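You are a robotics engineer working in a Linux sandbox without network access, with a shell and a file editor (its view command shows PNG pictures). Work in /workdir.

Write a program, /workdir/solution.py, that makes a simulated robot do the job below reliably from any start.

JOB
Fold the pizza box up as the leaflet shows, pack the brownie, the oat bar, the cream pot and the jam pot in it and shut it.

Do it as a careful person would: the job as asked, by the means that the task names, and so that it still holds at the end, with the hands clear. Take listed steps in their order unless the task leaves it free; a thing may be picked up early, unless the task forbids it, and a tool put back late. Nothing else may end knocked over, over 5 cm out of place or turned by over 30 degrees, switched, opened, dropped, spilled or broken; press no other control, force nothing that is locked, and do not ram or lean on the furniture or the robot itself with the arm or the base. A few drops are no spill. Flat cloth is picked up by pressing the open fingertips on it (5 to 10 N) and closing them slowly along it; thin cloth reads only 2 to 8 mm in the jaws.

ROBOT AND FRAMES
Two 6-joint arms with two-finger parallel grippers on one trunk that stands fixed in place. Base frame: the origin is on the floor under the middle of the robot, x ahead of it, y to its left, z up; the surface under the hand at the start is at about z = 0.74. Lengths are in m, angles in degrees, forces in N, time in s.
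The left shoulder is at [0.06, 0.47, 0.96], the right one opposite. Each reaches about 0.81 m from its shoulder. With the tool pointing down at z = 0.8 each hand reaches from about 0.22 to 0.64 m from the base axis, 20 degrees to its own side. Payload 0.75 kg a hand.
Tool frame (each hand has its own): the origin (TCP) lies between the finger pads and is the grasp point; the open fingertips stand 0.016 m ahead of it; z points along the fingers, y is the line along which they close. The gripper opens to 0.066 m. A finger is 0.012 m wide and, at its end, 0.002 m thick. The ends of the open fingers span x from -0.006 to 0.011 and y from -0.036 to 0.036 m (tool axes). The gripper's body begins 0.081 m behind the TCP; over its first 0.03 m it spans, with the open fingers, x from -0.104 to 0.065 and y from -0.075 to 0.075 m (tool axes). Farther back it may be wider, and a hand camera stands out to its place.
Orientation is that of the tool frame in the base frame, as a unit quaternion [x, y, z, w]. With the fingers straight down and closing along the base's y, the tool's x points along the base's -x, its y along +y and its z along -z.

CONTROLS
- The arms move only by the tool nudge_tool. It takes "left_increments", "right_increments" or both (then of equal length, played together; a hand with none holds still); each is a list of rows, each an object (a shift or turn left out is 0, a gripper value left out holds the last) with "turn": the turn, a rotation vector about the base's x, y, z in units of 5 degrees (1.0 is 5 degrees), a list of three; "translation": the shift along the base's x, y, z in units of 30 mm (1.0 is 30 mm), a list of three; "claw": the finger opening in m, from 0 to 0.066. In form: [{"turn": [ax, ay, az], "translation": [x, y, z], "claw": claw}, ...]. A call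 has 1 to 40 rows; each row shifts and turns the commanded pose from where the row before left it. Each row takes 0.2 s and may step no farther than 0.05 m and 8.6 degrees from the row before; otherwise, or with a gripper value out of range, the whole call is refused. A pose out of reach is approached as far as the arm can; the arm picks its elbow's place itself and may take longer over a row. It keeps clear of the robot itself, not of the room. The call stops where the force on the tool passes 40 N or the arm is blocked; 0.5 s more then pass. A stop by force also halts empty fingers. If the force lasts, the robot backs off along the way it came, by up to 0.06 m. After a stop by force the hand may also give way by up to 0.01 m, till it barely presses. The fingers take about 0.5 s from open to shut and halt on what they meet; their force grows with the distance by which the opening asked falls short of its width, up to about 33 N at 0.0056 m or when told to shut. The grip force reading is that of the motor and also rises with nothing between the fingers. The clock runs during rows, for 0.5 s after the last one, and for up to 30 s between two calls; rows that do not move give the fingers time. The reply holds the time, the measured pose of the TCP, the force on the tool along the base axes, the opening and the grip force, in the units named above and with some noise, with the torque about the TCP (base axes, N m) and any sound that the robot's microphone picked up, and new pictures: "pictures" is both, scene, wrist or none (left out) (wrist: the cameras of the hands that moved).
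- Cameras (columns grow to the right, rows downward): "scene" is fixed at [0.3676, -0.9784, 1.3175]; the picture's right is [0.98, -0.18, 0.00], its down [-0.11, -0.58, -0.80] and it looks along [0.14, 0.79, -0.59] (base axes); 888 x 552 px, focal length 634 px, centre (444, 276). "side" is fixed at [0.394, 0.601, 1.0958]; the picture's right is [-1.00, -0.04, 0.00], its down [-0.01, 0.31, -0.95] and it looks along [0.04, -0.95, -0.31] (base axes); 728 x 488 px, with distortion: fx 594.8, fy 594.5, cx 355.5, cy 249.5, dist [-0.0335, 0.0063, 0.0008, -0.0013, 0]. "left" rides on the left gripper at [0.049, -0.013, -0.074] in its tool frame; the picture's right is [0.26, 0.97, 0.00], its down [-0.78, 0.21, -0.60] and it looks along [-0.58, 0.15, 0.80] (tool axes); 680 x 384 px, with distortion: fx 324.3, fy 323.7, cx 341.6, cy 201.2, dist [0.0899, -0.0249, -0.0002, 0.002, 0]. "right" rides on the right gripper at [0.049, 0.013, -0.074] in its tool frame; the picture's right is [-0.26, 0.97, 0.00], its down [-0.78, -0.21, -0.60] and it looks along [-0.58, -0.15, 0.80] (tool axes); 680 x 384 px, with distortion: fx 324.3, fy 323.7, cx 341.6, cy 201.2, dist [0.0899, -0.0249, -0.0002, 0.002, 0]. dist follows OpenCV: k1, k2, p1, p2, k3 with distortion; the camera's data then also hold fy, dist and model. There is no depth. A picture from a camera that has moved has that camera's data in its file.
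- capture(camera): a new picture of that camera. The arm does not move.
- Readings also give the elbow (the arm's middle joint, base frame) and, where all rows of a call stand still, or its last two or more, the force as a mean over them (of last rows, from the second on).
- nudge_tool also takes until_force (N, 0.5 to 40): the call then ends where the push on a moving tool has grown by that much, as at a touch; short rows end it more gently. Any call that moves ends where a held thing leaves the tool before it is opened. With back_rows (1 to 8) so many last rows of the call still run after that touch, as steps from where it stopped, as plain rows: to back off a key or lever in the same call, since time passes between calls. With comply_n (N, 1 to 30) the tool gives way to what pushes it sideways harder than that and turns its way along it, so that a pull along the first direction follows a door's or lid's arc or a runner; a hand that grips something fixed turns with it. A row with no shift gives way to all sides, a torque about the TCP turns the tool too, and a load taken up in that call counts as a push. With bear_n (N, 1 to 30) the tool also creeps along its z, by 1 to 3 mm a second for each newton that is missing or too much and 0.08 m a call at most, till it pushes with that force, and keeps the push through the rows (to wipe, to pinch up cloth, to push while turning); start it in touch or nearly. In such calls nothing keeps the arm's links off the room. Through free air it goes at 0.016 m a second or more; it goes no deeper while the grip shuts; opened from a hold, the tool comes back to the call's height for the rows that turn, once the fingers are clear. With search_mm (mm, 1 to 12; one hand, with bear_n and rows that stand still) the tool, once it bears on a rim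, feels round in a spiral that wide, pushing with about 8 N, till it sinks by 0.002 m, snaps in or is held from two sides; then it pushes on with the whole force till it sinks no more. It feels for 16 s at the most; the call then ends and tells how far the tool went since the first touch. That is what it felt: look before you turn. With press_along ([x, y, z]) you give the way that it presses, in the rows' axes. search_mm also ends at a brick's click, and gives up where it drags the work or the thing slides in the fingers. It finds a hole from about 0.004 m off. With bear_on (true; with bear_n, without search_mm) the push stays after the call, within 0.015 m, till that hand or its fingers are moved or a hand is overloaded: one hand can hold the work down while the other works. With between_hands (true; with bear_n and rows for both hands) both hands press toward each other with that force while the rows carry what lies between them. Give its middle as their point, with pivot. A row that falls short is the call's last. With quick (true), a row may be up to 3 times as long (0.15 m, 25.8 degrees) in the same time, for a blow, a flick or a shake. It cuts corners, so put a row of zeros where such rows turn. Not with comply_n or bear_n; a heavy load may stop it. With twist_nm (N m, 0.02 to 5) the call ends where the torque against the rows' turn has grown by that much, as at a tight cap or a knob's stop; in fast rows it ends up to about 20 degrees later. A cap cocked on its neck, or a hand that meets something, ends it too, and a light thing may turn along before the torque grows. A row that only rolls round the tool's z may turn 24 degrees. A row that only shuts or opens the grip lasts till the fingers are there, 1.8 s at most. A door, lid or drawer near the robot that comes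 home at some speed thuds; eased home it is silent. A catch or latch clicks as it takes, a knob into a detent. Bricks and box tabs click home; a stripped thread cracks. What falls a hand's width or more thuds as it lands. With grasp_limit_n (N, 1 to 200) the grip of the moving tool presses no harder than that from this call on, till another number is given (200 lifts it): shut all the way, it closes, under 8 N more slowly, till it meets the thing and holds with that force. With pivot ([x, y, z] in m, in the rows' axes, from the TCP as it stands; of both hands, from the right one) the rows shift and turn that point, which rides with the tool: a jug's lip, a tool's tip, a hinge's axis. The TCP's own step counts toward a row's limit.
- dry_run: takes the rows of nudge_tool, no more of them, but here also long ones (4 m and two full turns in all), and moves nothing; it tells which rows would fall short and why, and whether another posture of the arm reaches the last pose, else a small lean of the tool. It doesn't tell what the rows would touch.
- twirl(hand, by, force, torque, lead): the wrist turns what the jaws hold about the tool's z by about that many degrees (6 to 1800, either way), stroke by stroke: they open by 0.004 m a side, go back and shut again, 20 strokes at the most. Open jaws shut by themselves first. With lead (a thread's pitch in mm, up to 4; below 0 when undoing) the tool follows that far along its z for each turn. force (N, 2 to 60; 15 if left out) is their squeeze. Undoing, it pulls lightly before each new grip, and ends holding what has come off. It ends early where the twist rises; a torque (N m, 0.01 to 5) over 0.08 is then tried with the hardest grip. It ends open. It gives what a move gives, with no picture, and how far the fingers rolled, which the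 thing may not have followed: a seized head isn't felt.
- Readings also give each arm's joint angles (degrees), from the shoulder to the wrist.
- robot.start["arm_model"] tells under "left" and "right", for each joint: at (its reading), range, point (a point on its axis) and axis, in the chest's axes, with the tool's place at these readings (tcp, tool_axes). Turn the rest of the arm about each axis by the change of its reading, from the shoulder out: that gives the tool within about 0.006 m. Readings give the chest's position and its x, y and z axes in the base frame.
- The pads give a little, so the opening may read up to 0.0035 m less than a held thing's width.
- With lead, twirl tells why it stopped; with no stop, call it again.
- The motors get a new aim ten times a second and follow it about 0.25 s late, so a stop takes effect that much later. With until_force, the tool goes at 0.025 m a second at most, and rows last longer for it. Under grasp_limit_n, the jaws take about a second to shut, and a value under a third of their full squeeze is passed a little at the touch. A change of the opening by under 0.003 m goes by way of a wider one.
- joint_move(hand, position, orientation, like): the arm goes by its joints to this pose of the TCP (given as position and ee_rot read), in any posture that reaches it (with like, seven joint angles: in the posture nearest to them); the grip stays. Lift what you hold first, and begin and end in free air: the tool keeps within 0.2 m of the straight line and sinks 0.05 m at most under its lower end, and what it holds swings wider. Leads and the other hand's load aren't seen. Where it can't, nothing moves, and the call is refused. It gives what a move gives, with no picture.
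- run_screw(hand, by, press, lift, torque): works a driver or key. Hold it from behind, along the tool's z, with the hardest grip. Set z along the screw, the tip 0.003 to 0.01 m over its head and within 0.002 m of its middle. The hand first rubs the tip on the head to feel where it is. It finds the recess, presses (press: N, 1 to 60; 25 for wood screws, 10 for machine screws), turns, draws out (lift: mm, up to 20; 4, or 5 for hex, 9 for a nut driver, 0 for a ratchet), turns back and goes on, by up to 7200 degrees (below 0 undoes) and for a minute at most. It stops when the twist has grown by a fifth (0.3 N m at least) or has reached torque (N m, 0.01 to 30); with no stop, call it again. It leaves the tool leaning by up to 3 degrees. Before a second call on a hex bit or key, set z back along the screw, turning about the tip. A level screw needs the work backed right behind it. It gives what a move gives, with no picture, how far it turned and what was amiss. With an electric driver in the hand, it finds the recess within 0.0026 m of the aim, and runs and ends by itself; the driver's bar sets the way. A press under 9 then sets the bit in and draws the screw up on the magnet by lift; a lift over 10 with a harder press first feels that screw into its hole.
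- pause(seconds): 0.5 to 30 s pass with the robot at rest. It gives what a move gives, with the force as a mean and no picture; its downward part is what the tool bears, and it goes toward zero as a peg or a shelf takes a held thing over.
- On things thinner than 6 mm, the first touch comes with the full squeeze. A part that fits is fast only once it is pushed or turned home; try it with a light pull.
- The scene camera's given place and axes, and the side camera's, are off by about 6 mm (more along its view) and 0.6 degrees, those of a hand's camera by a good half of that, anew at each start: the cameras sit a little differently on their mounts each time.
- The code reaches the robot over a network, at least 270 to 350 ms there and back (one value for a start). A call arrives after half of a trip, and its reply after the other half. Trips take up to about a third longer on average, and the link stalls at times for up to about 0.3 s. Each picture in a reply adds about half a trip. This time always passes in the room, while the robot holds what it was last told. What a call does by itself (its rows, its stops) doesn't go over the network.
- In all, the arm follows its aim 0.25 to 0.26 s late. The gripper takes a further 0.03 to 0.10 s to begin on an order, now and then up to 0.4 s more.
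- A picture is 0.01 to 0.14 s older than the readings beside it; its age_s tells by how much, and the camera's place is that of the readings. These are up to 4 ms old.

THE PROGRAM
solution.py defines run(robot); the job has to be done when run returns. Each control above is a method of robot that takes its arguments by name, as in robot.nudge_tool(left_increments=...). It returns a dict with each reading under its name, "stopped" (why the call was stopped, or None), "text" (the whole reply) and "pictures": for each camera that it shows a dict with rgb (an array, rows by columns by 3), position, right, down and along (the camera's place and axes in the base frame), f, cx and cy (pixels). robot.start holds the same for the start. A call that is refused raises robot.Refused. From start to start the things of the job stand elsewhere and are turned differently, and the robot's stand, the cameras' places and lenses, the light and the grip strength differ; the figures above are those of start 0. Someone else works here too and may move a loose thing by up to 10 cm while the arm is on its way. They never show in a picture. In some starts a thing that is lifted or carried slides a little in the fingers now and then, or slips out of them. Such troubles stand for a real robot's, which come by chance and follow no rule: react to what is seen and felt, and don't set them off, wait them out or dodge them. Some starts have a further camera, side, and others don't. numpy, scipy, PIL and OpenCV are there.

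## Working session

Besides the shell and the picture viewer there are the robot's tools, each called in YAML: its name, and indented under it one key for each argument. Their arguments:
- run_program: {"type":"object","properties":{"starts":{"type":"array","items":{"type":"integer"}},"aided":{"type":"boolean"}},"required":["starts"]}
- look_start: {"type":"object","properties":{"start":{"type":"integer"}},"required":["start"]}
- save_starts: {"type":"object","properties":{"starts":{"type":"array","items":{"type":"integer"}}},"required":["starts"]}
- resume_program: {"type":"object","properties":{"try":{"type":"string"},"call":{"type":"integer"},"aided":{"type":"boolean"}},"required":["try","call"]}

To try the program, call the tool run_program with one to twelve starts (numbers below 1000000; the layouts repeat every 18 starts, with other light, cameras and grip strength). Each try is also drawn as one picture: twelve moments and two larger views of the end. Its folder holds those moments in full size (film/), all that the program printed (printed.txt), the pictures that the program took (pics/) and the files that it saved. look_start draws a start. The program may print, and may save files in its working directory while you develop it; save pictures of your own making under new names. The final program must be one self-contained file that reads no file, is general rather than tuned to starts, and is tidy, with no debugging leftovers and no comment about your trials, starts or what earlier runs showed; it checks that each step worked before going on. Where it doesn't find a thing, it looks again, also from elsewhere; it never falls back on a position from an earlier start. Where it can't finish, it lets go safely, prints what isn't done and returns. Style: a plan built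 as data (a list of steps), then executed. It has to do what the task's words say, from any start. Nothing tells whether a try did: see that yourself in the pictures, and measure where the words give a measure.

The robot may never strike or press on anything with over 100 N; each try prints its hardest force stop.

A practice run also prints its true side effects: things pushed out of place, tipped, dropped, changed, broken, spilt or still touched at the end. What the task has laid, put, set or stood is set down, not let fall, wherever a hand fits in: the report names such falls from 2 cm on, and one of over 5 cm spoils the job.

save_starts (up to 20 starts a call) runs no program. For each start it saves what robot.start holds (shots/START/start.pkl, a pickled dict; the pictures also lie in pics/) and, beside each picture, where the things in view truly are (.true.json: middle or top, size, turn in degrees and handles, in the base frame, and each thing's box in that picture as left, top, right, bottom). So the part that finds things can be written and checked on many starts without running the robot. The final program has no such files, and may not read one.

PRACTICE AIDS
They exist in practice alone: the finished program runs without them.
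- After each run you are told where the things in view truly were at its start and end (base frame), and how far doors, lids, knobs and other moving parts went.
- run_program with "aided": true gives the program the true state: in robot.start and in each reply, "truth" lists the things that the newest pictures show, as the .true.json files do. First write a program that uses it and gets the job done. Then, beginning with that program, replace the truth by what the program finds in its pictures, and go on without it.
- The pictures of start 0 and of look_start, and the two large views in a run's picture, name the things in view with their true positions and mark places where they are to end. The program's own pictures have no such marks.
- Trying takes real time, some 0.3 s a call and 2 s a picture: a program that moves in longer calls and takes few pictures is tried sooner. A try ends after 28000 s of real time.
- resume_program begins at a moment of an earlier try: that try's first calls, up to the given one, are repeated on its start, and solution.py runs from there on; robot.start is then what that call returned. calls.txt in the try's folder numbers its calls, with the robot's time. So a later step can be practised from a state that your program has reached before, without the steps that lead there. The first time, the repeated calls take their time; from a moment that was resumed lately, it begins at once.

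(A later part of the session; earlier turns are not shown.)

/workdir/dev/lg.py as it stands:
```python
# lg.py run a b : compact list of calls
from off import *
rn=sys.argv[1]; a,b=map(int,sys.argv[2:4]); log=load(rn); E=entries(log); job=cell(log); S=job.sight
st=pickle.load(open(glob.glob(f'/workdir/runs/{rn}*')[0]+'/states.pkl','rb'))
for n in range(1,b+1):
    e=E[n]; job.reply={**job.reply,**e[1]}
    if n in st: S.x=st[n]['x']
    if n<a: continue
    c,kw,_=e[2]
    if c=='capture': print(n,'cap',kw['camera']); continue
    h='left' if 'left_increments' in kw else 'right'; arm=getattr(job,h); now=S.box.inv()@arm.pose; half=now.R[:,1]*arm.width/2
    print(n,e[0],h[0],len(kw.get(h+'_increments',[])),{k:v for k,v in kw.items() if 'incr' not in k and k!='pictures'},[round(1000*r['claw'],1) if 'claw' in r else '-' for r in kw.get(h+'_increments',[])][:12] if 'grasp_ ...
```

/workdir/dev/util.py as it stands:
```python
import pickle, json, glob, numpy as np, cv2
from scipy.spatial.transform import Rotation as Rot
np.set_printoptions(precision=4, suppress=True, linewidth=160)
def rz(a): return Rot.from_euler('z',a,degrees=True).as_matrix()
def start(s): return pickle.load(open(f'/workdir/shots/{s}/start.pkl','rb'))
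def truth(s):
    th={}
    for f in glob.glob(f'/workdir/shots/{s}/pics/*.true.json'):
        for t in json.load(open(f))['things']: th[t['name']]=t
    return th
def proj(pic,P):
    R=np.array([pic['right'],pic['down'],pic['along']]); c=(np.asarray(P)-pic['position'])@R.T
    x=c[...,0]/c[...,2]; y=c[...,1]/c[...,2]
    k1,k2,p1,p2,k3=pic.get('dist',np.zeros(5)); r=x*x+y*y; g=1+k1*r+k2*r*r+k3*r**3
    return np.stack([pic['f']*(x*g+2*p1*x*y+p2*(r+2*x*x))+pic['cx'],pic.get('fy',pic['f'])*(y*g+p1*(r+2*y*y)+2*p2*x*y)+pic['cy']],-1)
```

```bash
cd /workdir/dev; for s in 77 41 49 81 56 75 76 79 52; do echo $s $(grep -A3 DROPPED ../runs/100_start$s/dev.log | grep -v NOTC | head -2 | cut -c1-130); done; grep -h GAUGE ../runs/100_*/dev.log | cut -c1-100 | head -30
```

```text
77 DROPPED 823 [ 55.5 -65.4 84.4] spot 826 pack cream pot r cream pot 100 0.10 [ 375. -173. 745.]
41 DROPPED 779 [ 45.9 -25.3 87. ] spot 782 pack cream pot r cream pot 100 0.10 [ 364. -165. 745.]
49 DROPPED 787 [ 48. -20.3 85.3] spot 790 pack cream pot r cream pot 100 0.08 [ 368. -173. 745.]
81 DROPPED 709 [ 50.1 -114.6 81.5] spot 712 pack jam pot r jam pot 100 0.46 [334. -78. 745.] e=[-0.8 2.3] eyaw=-1 z=760 tilt=79 inbox=[ 52. -133.]
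56 DROPPED 719 [ 5.9 -81.7 82.1] spot 722 pack oat bar r oat bar 100 0.17 [ 386. -151. 745.]
75 DROPPED 682 [ 32.3 -113.7 80.6] spot 685 pack oat bar r oat bar 100 0.59 [ 355. -100. 745.] e=[ 3.4 -10.6] eyaw=-1 z=774 tilt=46 inbox=[ 36. -112.]
76 DROPPED 642 [-13.5 11.8 83.5] spot 645 pack brownie r brownie 100 0.70 [ 411. -218. 745.] e=[-3.6 -3. ] eyaw=-0 z=755 tilt=0 inbox=[-10. 13.]
79 DROPPED 673 [ 14.2 -44.9 83.8] spot 676 pack brownie r brownie 100 0.60 [ 382. -162. 745.] e=[ 5.3 -0.8] eyaw=-0 z=755 tilt=0 inbox=[ 17. -44.]
52 DROPPED 666 [ 10.5 -39. 84. ] spot 669 pack brownie r brownie 100 0.57 [ 386. -172. 745.] e=[ 2.7 -1.9] eyaw=1 z=755 tilt=0 inbox=[ 14. -35.]
  GAUGE 677 brownie [ 387.7 -169.9  757.4] [ 383. -170.  755.] 0
  GAUGE 714 oat bar [425.  231.  755.4] [425. 225. 755.] 0
  GAUGE 751 oat bar [406.4 -24.1 750.4] [399. -24. 750.] 0
  GAUGE 649 brownie [319.7 -61.6 757.4] [322. -60. 752.] 0
  GAUGE 686 oat bar [381.5 144.5 755.3] [380. 141. 755.] 0
  GAUGE 721 jam pot [ 365.1 -160.   756.5] [ 360. -152.  753.] 0
  GAUGE 653 brownie [ 409.4 -215.5  757.4] [ 415. -215.  755.] 0
  GAUGE 647 brownie [429.5 223.5 757. ] [425. 225. 757.] 0
  GAUGE 722 oat bar [351.4 -89.  777. ] [345. -85. 773.] 42
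  GAUGE 631 brownie [461.  234.5 757.5] [457. 227. 757.] 0
  GAUGE 684 brownie [ 383.8 -162.8  757.5] [ 377. -161.  755.] 0
  GAUGE 720 jam pot [335.7 -74.7 755.9] [335. -80. 760.] 79
  GAUGE 612 brownie [457.5 190.5 757.5] [461. 185. 757.] 0
  GAUGE 707 oat bar [ 424.8 -158.8  755.5] [ 424. -162.  753.] 0
  GAUGE 730 oat bar [ 425.4 -160.1  755.5] [ 424. -161.  753.] 0
```

```bash
cd /workdir/dev; python3 lg.py 100_start82 712 721 | cut -c1-220; grep -h "NOTCARRIED.*True" ../runs/100_*/dev.log | wc -l;  python3 v.py 100_77 3 450 826:r 828:r 839:r; cp a.png b1.png; python3 v.py 100_41 3 450 782:r 784:r 795:r; cp a.png b2.png; python3 v.py 100_81 3 450 712:r 716:r 718:r; cp a.png b3.png;  python3 v.py 100_56 3 450 722:r 724:r 738:r; cp a.png b4.png; python3 v.py 100_75 3 450 685:r 689:r 693:r; python3 -c "
import cv2,numpy as np
cv2.imwrite('a.png',np.vstack([cv2.imread(f) for f in ['b1.png','b2.png','b3.png','b4.png','a.png']]))"
```

```text
712 pack oat bar r 5 {}  [-52.6 -42.8  41.7] [ -2.8 -46.2  41.6] w=49.9 g=0 [-2. -2.  3.]  
713 cap right
714 pack oat bar r 4 {}  [-51.1 -42.9  10.7] [ -1.3 -46.3  10.7] w=49.9 g=0 [0. 1. 3.]  
715 pack oat bar r 2 {}  [-53.8 -45.1  12. ] [ -4.  -48.5  12.1] w=49.9 g=0 [8. 5. 1.]  
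716 pack oat bar r 2 {}  [-51.7 -42.1   8.4] [ -2.  -45.6   8.5] w=49.9 g=0 [-7. -5. -3.]  
717 pack oat bar r 7 {'grasp_limit_n': 4} [0.0, '-', '-', '-', '-', '-', '-'] [-47.3 -41.7   8.6] [ -8.  -44.6   8.7] w=39.4 g=4 [-4. -3.  0.]  
718 pack oat bar r 5 {}  [-49.7 -43.4  60.1] [-10.4 -46.3  60.4] w=39.4 g=4 [ 0.  2. -6.]  
719 pack oat bar r 2 {}  [-38.2 -44.8  67.7] [-17.5 -46.1  67.5] w=20.8 g=0 [-3. -3.  0.] stopped in row 2 (right hand): the held thing left the tool; the comma 
720 pack oat bar r 5 {'grasp_limit_n': 200} [49.0, '-', '-', '-', '-'] [-52.2 -43.9  67.6] [ -3.9 -47.   67.2] w=48.4 g=0 [-4. -3.  1.]  
721 pack oat bar r 6 {}  [-60.7 -43.8 135.6] [  5.2 -48.1 135.9] w=66.0 g=0 [ 1.  1. -4.]  
15
```

View /workdir/dev/a.png

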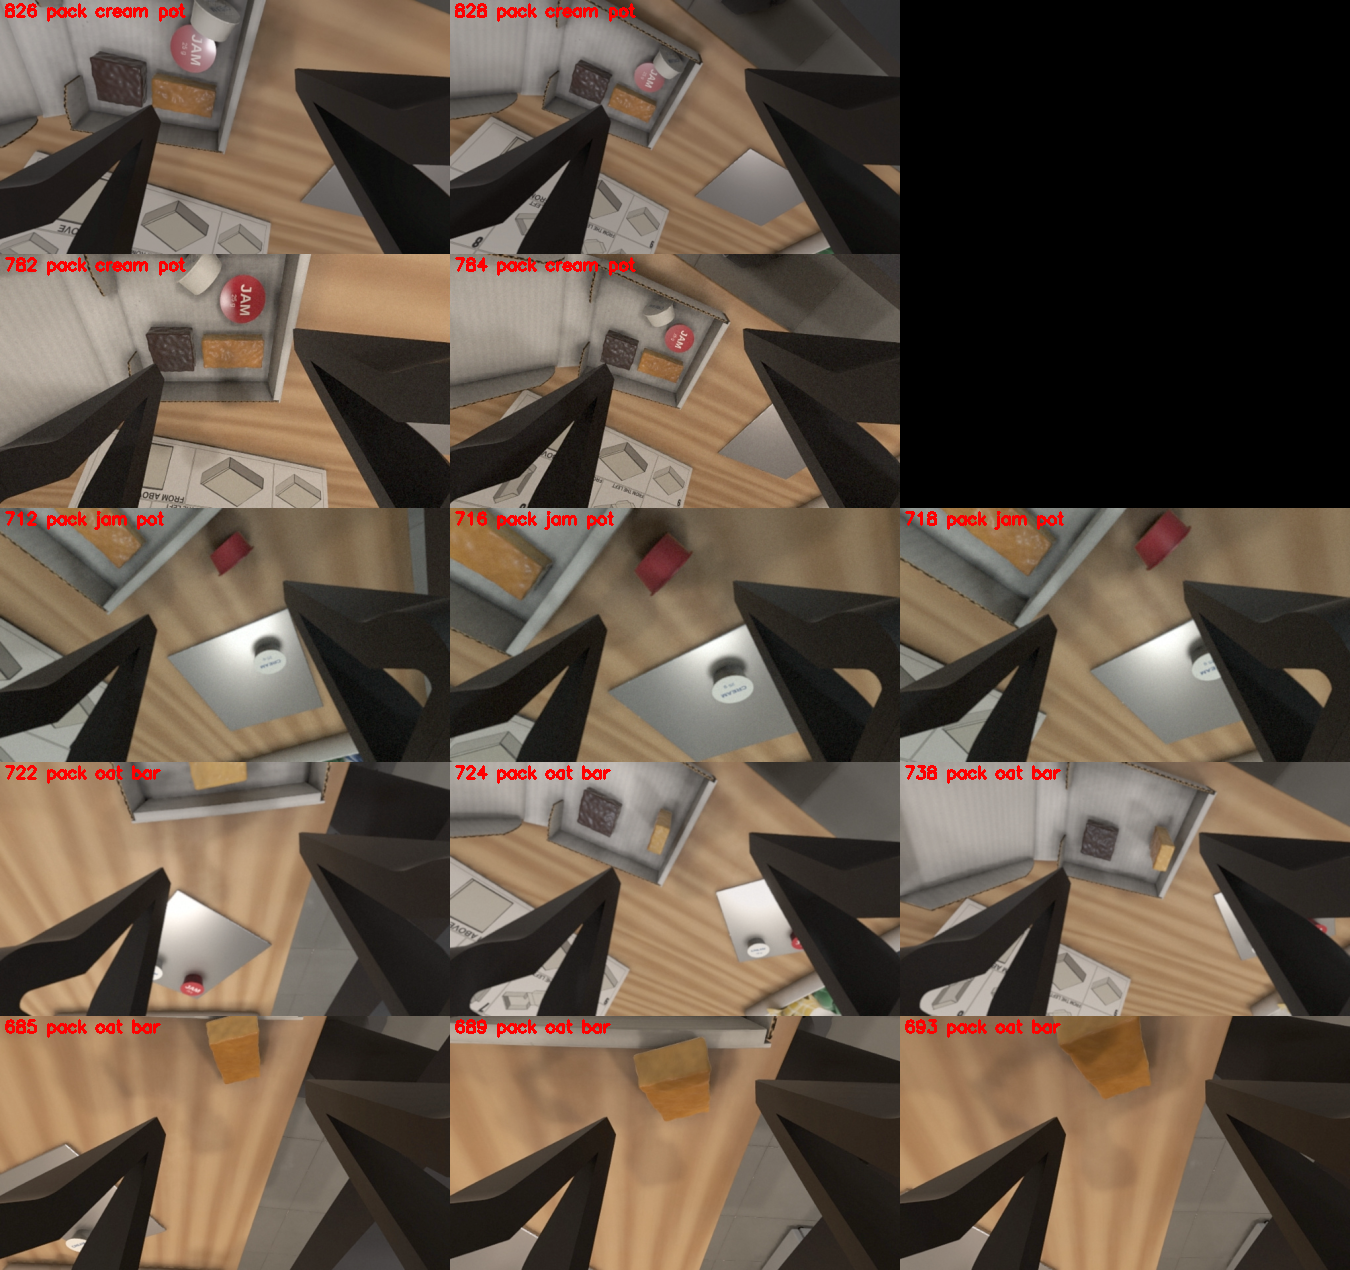

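```bash
cd /workdir/dev; for f in ../runs/100_*/dev.log; do grep -B3 -A1 "NOTCARRIED.*True" $f | grep -v "spot\|see" | grep -A1 -B1 -v "DROPPED\|NOTCARR\|^--" | grep -v "^--" | awk -v f=${f:8:11} '{print f, substr($0,1,170)}' | grep -v "carry" ; done; grep -l "NOTCARRIED\|pack.*left the\|pack.*held thing" ../runs/09*/dev.log; grep -h "pack.*stopped" ../runs/09*/dev.log | cut -c1-200
```

```text
100_start41 DROPPED 779 [ 45.9 -25.3  87. ]
100_start49 DROPPED 787 [ 48.  -20.3  85.3]
100_start52 DROPPED 666 [ 10.5 -39.   84. ]
100_start56 638 pack brownie r p=[  64.7 -151.3   57.9] d=[-0.6  0.3 -7.1] dr=[ 0.8 -0.3  0.2] F=[-3. -3. -1.] w=31.9 g=0 stopped in row 5 (right hand): the held thing left the tool;
100_start56   NOTCARRIED 640 True
100_start56 DROPPED 719 [  5.9 -81.7  82.1]
100_start73 DROPPED 710 [ 31.  -47.3  83.5]
100_start75 DROPPED 682 [  32.3 -113.7   80.6]
100_start76 DROPPED 642 [-13.5  11.8  83.5]
100_start77 DROPPED 823 [ 55.5 -65.4  84.4]
100_start78 DROPPED 711 [  31.6 -118.1   79.9]
100_start78   NOTCARRIED 732 True
100_start79 DROPPED 673 [ 14.2 -44.9  83.8]
100_start81 DROPPED 709 [  50.1 -114.6   81.5]
100_start82 DROPPED 696 [-26.3 -43.5  84.7]
100_start82 719 pack oat bar r p=[-27.8 -45.4  67.6] d=[ 0.4 -0.2  2.6] dr=[0.2 0.4 0.3] F=[-3. -3.  0.] w=20.8 g=0 stopped in row 2 (right hand): the held thing left the tool; the c
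100_start82   NOTCARRIED 721 True
../runs/099_start83/dev.log
672 pack oat bar r p=[-28.8 -34.7  68.9] d=[ 1.2 -1.7  3.9] dr=[-0.2  0.2 -0.2] F=[ 4.  3. -1.] w=23.4 g=0 stopped in row 4 (right hand): the held thing left the tool; the commanded pose   
```

```bash
cd /workdir/dev; ls; wc -l src/*.py final.py e_full.py e_slip.py; cat final.py; cat e_full.py; cat e_slip.py
```

```text
a.png
all0.png
all1.png
an1.py
an14.py
an14b.py
an14c.py
an14d.py
an14e.py
an2.py
b.png
b1.png
b2.png
b3.png
b4.png
bench.py
bench2.py
bench3.py
bites.pkl
cal.py
dry.py
e.py
e1.py
e_full.py
e_inj.py
e_slip.py
e_tog.py
f00.png
f04.png
f05.png
f06.png
f07.png
f08.png
f09.png
f10.png
f11.png
f12.png
f13.png
f14.png
f15.png
f16.png
final.py
fit0.py
g1.py
kin.py
lag0.npy
lag13.npy
lag7.npy
lg.py
lib0.py
lib1.py
lk.py
m1_old.py
meas0.pkl
meas13.pkl
meas7.pkl
mk.sh
mont.py
off.py
old
old_m4.py
p0.py
p1.py
p2.py
p_none.py
pnp0.pkl
reach.py
rep.py
snk.pkl
src
t1.py
t10.py
t11.py
t12.py
t13.py
t14.py
t15.py
t16.py
t17.py
t18.py
t19.py
t2.py
t20.py
t21.py
t22.py
t23.py
t24.py
t25.py
t26.py
t27.py
t28.py
t29.py
t3.py
t30.py
t31.py
t32.py
t33.py
t34.py
t35.py
t36.py
t37.py
t38.py
t39.py
t4.py
t40.py
t41.py
t42.py
t43.py
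t44.pkl
t44.py
t5.py
t6.py
t7.py
t8.py
t9.py
tau0.npz
tau13.npz
tau7.npz
top.py
tv.py
util.py
v.py
x.py
x_old.py
x_old2.py
x_old3.py
x_old4.py
  105 src/dev.py
  115 src/m0_geom.py
  109 src/m1_card.py
  347 src/m2_sight.py
  169 src/m3_arm.py
   93 src/m4_job.py
  416 src/m5_fold.py
  193 src/m6_lid.py
   83 src/m7_a_snack.py
  199 src/m7_pack.py
   30 src/m8_plan.py
   28 final.py
    5 e_full.py
   13 e_slip.py
 1905 total


def withdraw(arm):
    """Set down what a hand carries, let go and get clear."""
    arm.anchor()
    if arm.claw == 0 and arm.width > 25:
        arm.move(Pose([*arm.goal.p[:2], arm.job.sight.box.p[2] + 7], arm.goal.R), step=5, until_force=8)
    arm.move(arm.goal, claw=min(OPEN, arm.width + 12), wait=3, grasp_limit_n=200)
    arm.move(arm.goal @ Pose(-60 * Z), step=12)
    arm.park()


def run(robot):
    job = Job(robot)
    for number, (step, *details) in enumerate(PLAN):
        try:
            step(job, *details)
        except (Trouble, robot.Refused) as reason:
            print(f'Stopped: {reason}. Not done:')
            for step, *details in PLAN[number:]:
                print('-', step.__name__.replace('_', ' '), *(detail for detail in details if isinstance(detail, str)))
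            for arm in (job.left, job.right):
                try:
                    withdraw(arm)
                except (Trouble, robot.Refused) as reason:
                    print(f'The {arm.name} hand stays where it is: {reason}.')
            return
    print('The box is folded, packed and shut.')
def main(robot):
    job=Job(robot); Dev.th={t['name']:t for t in robot.start.get('truth',[])}
    steps(job,PLAN[:1]); print('edge',job.edge)
    steps(job,PLAN[1:],('lock_front','lift_lid','raise_lid','tuck_flap','press_lid','hold_front'))
    job.call('pause',seconds=10)
def main(robot):
    job=Job(robot); Dev.th={t['name']:t for t in robot.start.get('truth',[])}
    seed=int(abs(robot.start['left_position'][0]*1e4)+abs(robot.start['right_position'][1]*1e4)); rnd=np.random.default_rng(seed)
    who=list(job.snacks)[rnd.integers(4)]; share=rnd.uniform(.3,1); done=[]
    steps(job,PLAN[:1]); print('edge',job.edge,'DROP',who,share)
    travel0=Arm.travel
    def travel(self,pose,claw=None,height=850):
        if height==0 and Dev.snack and Dev.snack.name==who and not done and np.abs(job.sight.box.inv()(pose.p)[:2]).max()<60:
            done.append(1); travel0(self,self.goal.toward(pose,share),height=0); self.move(self.goal,claw=OPEN,wait=3,grasp_limit_n=200); self.move(self.goal+15*Z); print('DROPPED',Dev.n,job.sight.box.inv()(self.goal.p)); return
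        return travel0(self,pose,claw,height)
    Arm.travel=travel
    steps(job,PLAN[1:],('lock_front',))
    job.call('pause',seconds=10)
```

```bash
cd /workdir/dev; cat src/m7_a_snack.py src/m7_pack.py src/m8_plan.py
```

```text
def dark_brown(light, red, yellow):
    return ramp(light, -0.3, -0.6) * ramp(yellow, 0, -0.12) * np.interp(cv2.blur(red - 0.7 * yellow, (3, 3)), [0, 0.07, 0.3, 0.4], [0, 1, 1, 0])


def orange(light, red, yellow):
    return ramp(cv2.morphologyEx(yellow, cv2.MORPH_CLOSE, np.ones((7, 7))), 0.09, 0.2) * ramp(red, -0.08, 0)


def bright_red(light, red, yellow):
    return cv2.morphologyEx(ramp(red - 0.7 * yellow, 0.22, 0.42), cv2.MORPH_CLOSE, np.ones((9, 9)))


def printed_white(light, red, yellow):
    ground = cv2.morphologyEx(light, cv2.MORPH_CLOSE, np.ones((7, 7)))
    white = ramp(cv2.dilate(yellow, np.ones((5, 5))), -0.08, -0.2) * ramp(red - 0.7 * yellow, 0.2, 0.1) * ramp(ground, -0.5, -0.25)
    bluer = cv2.medianBlur(np.uint8(np.clip(128 + 80 * (red + yellow), 0, 255)), 13) / 80 - 1.6 - (red + yellow)
    return np.minimum(1, 12 * cv2.blur(np.float32(white * ramp(ground - light, 0.03, 0.12) * ramp(bluer, 0.02, 0.08)), (13, 13)))


class Snack:
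    """A thing to pack: its size and colour, the turn that leaves it looking the same, and its spot in the box (x, y, azimuth)."""

    def __init__(self, name, size, colour, symmetry, spot):
        self.name, self.size, self.colour, self.symmetry, self.spot = name, vec(*size), colour, symmetry, spot
        self.round, self.pose, self.dropped, self.in_doubt = symmetry < 90, None, False, False

    def rim(self, yaw):
        if self.round:
            return self.size[0] / 2 * polar(np.arange(0, 360, 10)).T
        return (np.array([(1, 1), (-1, 1), (-1, -1), (1, -1)]) * self.size[:2] / 2) @ turn(Z, yaw)[:2, :2].T

    def stencils(self, yaw, foot):
        """Weights for the colour in and round its outline, and for the edges along its top, with its foot seen so far off."""
        def filled(points):
            mask = np.zeros((131, 131), np.uint8)
            cv2.fillConvexPoly(mask, cv2.convexHull(np.int32(np.round(16 * (points + 65)))), 255, cv2.LINE_AA, 4)
            return np.float32(mask) / 255

        top = filled(self.rim(yaw))
        body = top if self.round else filled(np.vstack([self.rim(yaw), self.rim(yaw) + foot]))
        ring = cv2.dilate(body, np.ones((17, 17))) - body
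        slope = slope_of(cv2.GaussianBlur(top, (0, 0), 0.8))
        return body / body.sum() - 0.7 * ring / ring.sum(), slope ** 2 / np.sum(np.abs(slope) ** 2)


def snacks():
    return {snack.name: snack for snack in [
        Snack('brownie', (52, 52, 24), dark_brown, 90, (-27, 41, 90)), Snack('oat bar', (75, 40, 20), orange, 180, (-30, -33, 90)),
        Snack('jam pot', (45, 45, 21), bright_red, 30, (32, -42, 90)), Snack('cream pot', (45, 45, 21), printed_white, 30, (42, 29, 0))]}


def slope_of(level):
    return (cv2.Sobel(level, cv2.CV_32F, 1, 0) + 1j * cv2.Sobel(level, cv2.CV_32F, 0, 1)) / 8


def match(sight, picture, snack, near, span, turns):
    """The score and the pose of the best fit of a snack standing within span of a pose, in a view laid out from above at 1 mm a pixel."""
    eye, centre = sight.eye(picture), near.p + snack.size[2] * Z
    ys, xs = np.mgrid[-span - 65:span + 66, -span - 65:span + 66]
    pixels = picture.project(eye.inv()(centre + np.dstack([xs, ys, 0 * xs])))
    seen = np.float32(picture.shows(pixels))
    shades = cv2.split(cv2.remap(against_wood(picture.rgb), np.float32(pixels), None, cv2.INTER_LINEAR))
    colour = snack.colour(*shades) * seen
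    slopes = [weight * slope_of(shade) for weight, shade in zip((1, 2, 2), shades)]
    edges = seen * sum(slope ** 2 for slope in slopes) / (sum(np.abs(slope) ** 2 for slope in slopes) + 0.02 ** 2)
    foot = (eye.p - centre)[:2] * snack.size[2] / (eye.p - near.p)[2]
    fits = []
    for yaw in rotvec(near.R)[2] + (vec(0) if snack.round else turns):
        area, rim = snack.stencils(yaw, foot)
        inside, along, across = (cv2.matchTemplate(np.float32(a), np.float32(b), cv2.TM_CCORR) for a, b in ((colour, area), (edges.real, rim.real), (edges.imag, rim.imag)))
        _, best, _, (u, v) = cv2.minMaxLoc(np.maximum(inside, 0) * (0.5 + np.maximum(along + across, 0)))
        fits.append((best, u - span, v - span, yaw))
    best, x, y, yaw = max(fits)
    return best, Pose(near.p + [x, y, 0], turn(Z, yaw))


def spot(sight, picture, snack, near, span):
    """How well, and where, a picture shows a snack standing within span of a pose."""
    sight.mask_fingers(picture)
    _, pose = match(sight, picture, snack, near, span, np.arange(0, snack.symmetry, 15) - snack.symmetry / 2)
    return match(sight, picture, snack, pose, 12, np.arange(-12, 13, 2))


TRAY = 5
LIKELY, SURE = 0.35, 0.55


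def grip_at(place, azimuth, tilt):
    """The pose that holds a snack standing at this place, with the hand leaning toward its camera's side."""
    return Pose(place + 7 * Z, turn(Z, azimuth) @ turn(Y, tilt) @ down(0))


def backed_off(grip):
    """The pose from which a hand's camera has what it is to grip in full view."""
    return grip @ Pose(-75 * Z)


def in_box(job, snack):
    return np.abs(job.sight.box.inv()(snack.pose.p)[:2]).max() < 85


def raised(job, snack):
    """How much higher a snack lies than on the tray."""
    return max(0, snack.pose.p[2] - job.sight.box.p[2] - TRAY)


def opening_for(job, snack):
    return min(OPEN, snack.size[1] + 10) if in_box(job, snack) else OPEN


def room(job, snack, grip):
    """How far the open fingers would stay from the other snacks and from the box's walls."""
    def fingers(height):
        return grip([(0, side * (opening_for(job, snack) / 2 + 2 + 0.5 * height), -height) for side in (1, -1)])

    beyond = np.abs(job.sight.box.inv()(fingers(36))[:, :2]).max(1) - 88
    gaps = [(np.abs(other.pose.inv()(fingers(15))) - other.size / 2)[:, :2].max(1) for other in job.snacks.values() if other.pose and other is not snack]
    return np.min([-beyond if in_box(job, snack) else beyond, *gaps])


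def choose_grips(job, arm, snack, place, azimuths, tilts):
    """The most upright poses in which an arm can take a snack and set it down at a place."""
    def strain(pose):
        return abs(arm.solve(pose)[0][5])

    for tilt in tilts:
        takes = [grip_at(snack.pose.p, rotvec(snack.pose.R)[2] + change, tilt) for change in range(0, 360, snack.symmetry)]
        leaves = [grip_at(place, azimuth, tilt) for azimuth in azimuths]
        takes, leaves = ([pose for pose in poses if all(map(arm.reaches, (pose, pose + 60 * Z, backed_off(pose))))] for poses in (takes, leaves))
        if takes and leaves:
            return min(takes, key=lambda pose: strain(pose) - 15 * min(8, room(job, snack, pose))), min(leaves, key=strain)
    return None


def relay(job):
    """A place on the table that both hands reach."""
    return vec(max(job.edge + 45, 320), -56, job.sight.box.p[2])


def next_move(job, snack):
    """The arm that takes a snack on, its two poses and how high it carries: the right into the box, or either to the relay."""
    box = job.sight.box
    grips = choose_grips(job, job.right, snack, box([*snack.spot[:2], CARD]), job.sight['box'][3] + snack.spot[2] + vec(0, 180), (0, 10))
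    if grips:
        return job.right, *grips, 65
    for tilt in (0, 10, 20, 30, 40, 50):
        for arm, azimuths in ((job.left, (120, 90, 150)), (job.right, (240, 270, 210))):
            grips = choose_grips(job, arm, snack, relay(job), azimuths, [tilt])
            if grips:
                return arm, *grips, 45
    raise Trouble(f'the {snack.name} is out of reach')


def search(job, snack):
    """Look for a snack from high up: over its last place, then all over the table. Notes the others that come into plain view."""
    sight, left, right = job.sight, job.left, job.right
    views = [(left, (360, 240)), (left, (360, 120)), (left, (440, 240)), (left, (480, 160)), (right, relay(job)[:2]), (right, sight.box.p[:2]),
             (left, (280, 200)), (left, (480, 280)), (left, (280, 120)), (left, (440, 120)), (left, (540, 0))]
    if snack.pose:
        views.insert(0, (left if snack.pose.p[1] > -20 else right, snack.pose.p[:2]))
    snack.pose, best = None, LIKELY
    for arm, place in views:
        point = vec(*place, sight.box.p[2] + TRAY)
        way = arm.chain.points[0] - point
        job.clear_way(arm)
        arm.travel(arm.facing(point, down(np.degrees(np.arctan2(way[1], way[0]))), 350, ABOVE_TIPS), claw=OPEN, height=950 * (arm is right))
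        picture = job.picture(arm.name)
        for other in job.snacks.values():
            if other is snack or not other.pose:
                score, pose = spot(sight, picture, other, Pose(point), 260)
                if other is snack and score > best:
                    snack.pose, best = pose, score
                elif score > SURE:
                    other.pose = pose
        if best > SURE:
            break
    if not snack.pose:
        raise Trouble(f'the {snack.name} is not to be seen')


def see(job, arm, snack):
    """Look for a snack about its last place from where a hand is. False if it had to be looked for from elsewhere."""
    score, pose = spot(job.sight, job.picture(arm.name), snack, snack.pose, 100)
    if score > LIKELY:
        snack.pose = pose
    else:
        search(job, snack)
    return score > LIKELY


def gauge(job, arm, snack):
    """See from two places side by side how high a snack lies: it may have come to rest against a wall or on another snack."""
    sight, seen, snack.in_doubt = job.sight, [], False
    for view in [arm.goal @ Pose([0, shift, -25]) for shift in (-40, 40)]:
        if arm.solve(view)[1] > 2:
            return
        arm.move(view, step=20)
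        picture = job.picture(arm.name)
        score, pose = spot(sight, picture, snack, snack.pose, 50)
        if score < LIKELY / 2:
            return
        ray = sight.eye(picture).p - pose(snack.size[2] * Z)
        seen.append((pose.p, ray / ray[2]))
    places, rays = np.swapaxes(seen, 0, 1)
    parallax, level = rays[0] - rays[1], sight.box.p[2] + TRAY - snack.pose.p[2]
    rise = (places[1] - places[0]) @ parallax / (parallax @ parallax)
    snack.pose = Pose(np.mean(places + rays * (min(rise, level + 45) if rise > level + 10 else min(level, 0)), 0), pose.R)


def carry(job, arm, snack, take, leave, clear):
    """Pick a snack up and set it down. False if a last look finds it elsewhere, or as soon as it is not in the fingers."""
    def held():
        return snack.size[1] - 14 < arm.width < snack.size[1] + 5

    height = job.sight.box.p[2] + clear + raised(job, snack)
    arm.move(take + 45 * Z, take + 30 * Z, claw=opening_for(job, snack), step=15)
    arm.settle(take + 30 * Z)
    _, found = spot(job.sight, job.picture(arm.name), snack, snack.pose, 50)
    if np.linalg.norm(found.p - snack.pose.p) > 7:
        arm.move(take + 45 * Z, backed_off(take), claw=[arm.claw, OPEN], step=15)
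        return False
    arm.move(take, step=8)
    arm.settle(take, tries=2)
    arm.move(arm.goal, claw=0, free=False, wait=6, grasp_limit_n=4)
    lifted, over = (Pose([*pose.p[:2], height], pose.R) for pose in (take, leave))
    for stage in [lambda: arm.move(lifted, step=12), lambda: arm.settle(lifted, 4), lambda: arm.travel(over, height=0), lambda: arm.settle(over, 2),
                  lambda: arm.move(leave + 10 * Z, step=10), lambda: arm.settle(leave + 8 * Z, tries=2),
                  lambda: arm.move(leave, step=3, wait=1), lambda: arm.settle(leave, tries=1)]:
        snack.dropped = not held()
        if snack.dropped:
            break
        stage()
    floor = job.sight.box.p[2] + TRAY if snack.dropped else leave.p[2] - 7
    snack.pose = Pose([*arm.pose.p[:2], floor], leave.R @ take.R.T @ snack.pose.R)
    arm.move(arm.goal, claw=min(OPEN, snack.size[1] + 9), free=False, wait=4, grasp_limit_n=200)
    arm.move(arm.goal + 35 * Z, backed_off(arm.goal), claw=[arm.claw, OPEN], step=15)
    return not snack.dropped


def packed(job, snack):
    """Whether a snack has been set down in its spot in the box, or lies flat elsewhere in it where the fingers do not get round it."""
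    if not in_box(job, snack) or snack.in_doubt or raised(job, snack) > 5:
        return False
    astray = np.linalg.norm(job.sight.box.inv()(snack.pose.p)[:2] - snack.spot[:2])
    return astray < 16 and not snack.dropped or room(job, snack, next_move(job, snack)[1]) < 0


def pack(job, name):
    """Put a snack in its spot in the box."""
    snack = job.snacks[name]
    if not snack.pose:
        search(job, snack)
    for _ in range(16):
        if packed(job, snack):
            return
        if next_move(job, snack)[0] is job.right:
            job.look_down()
        arm, take, leave, clear = next_move(job, snack)
        job.clear_way(arm)
        arm.travel(backed_off(take), claw=OPEN, height=880)
        before = snack.pose
        if not see(job, arm, snack):
            continue
        change = before.inv() @ snack.pose
        if np.linalg.norm(change.p) > 20 or np.linalg.norm(rotvec(change.R)) > 15:
            continue
        if snack.in_doubt:
            gauge(job, arm, snack)
        else:
            snack.in_doubt = not carry(job, arm, snack, snack.pose @ before.inv() @ take, leave, clear)
            see(job, arm, snack)
    raise Trouble(f'the {name} does not get into the box')


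def check_packing(job):
    """See that all the snacks are in the box, and pack again any that is not."""
    for name, snack in job.snacks.items():
        job.look_down()
        see(job, job.right, snack)
        pack(job, name)


PLAN = [
    (survey,),
    (make_room,),
    (fold, 'right side', 85, 156),
    (set_station, 105, -275, 170),
    (fold, 'left side', 83, 156),
    (fold_ear, 'right front ear', 62, 125),
    (fold_ear, 'left front ear', 62, 125),
    (fold_ear, 'right back ear', 84, 152),
    (fold_ear, 'left back ear', 84, 152),
    (fold, 'wall top', 55, 113),
    (fold, 'front wall', 52, 93),
    (lock_front,),
    (set_station, 95, -350, 198),
    (fold, 'right lid wing', 85, 158),
    (fold, 'left lid wing', 85, 158),
    (fold, 'lid flap', 62, 118),
    (set_station, 75, -205, 187, 14),
    (hold_front,),
    (lift_lid,),
    (raise_lid,),
    (let_go,),
    (pack, 'brownie'),
    (pack, 'oat bar'),
    (pack, 'jam pot'),
    (pack, 'cream pot'),
    (check_packing,),
    (shut_lid,)]
```

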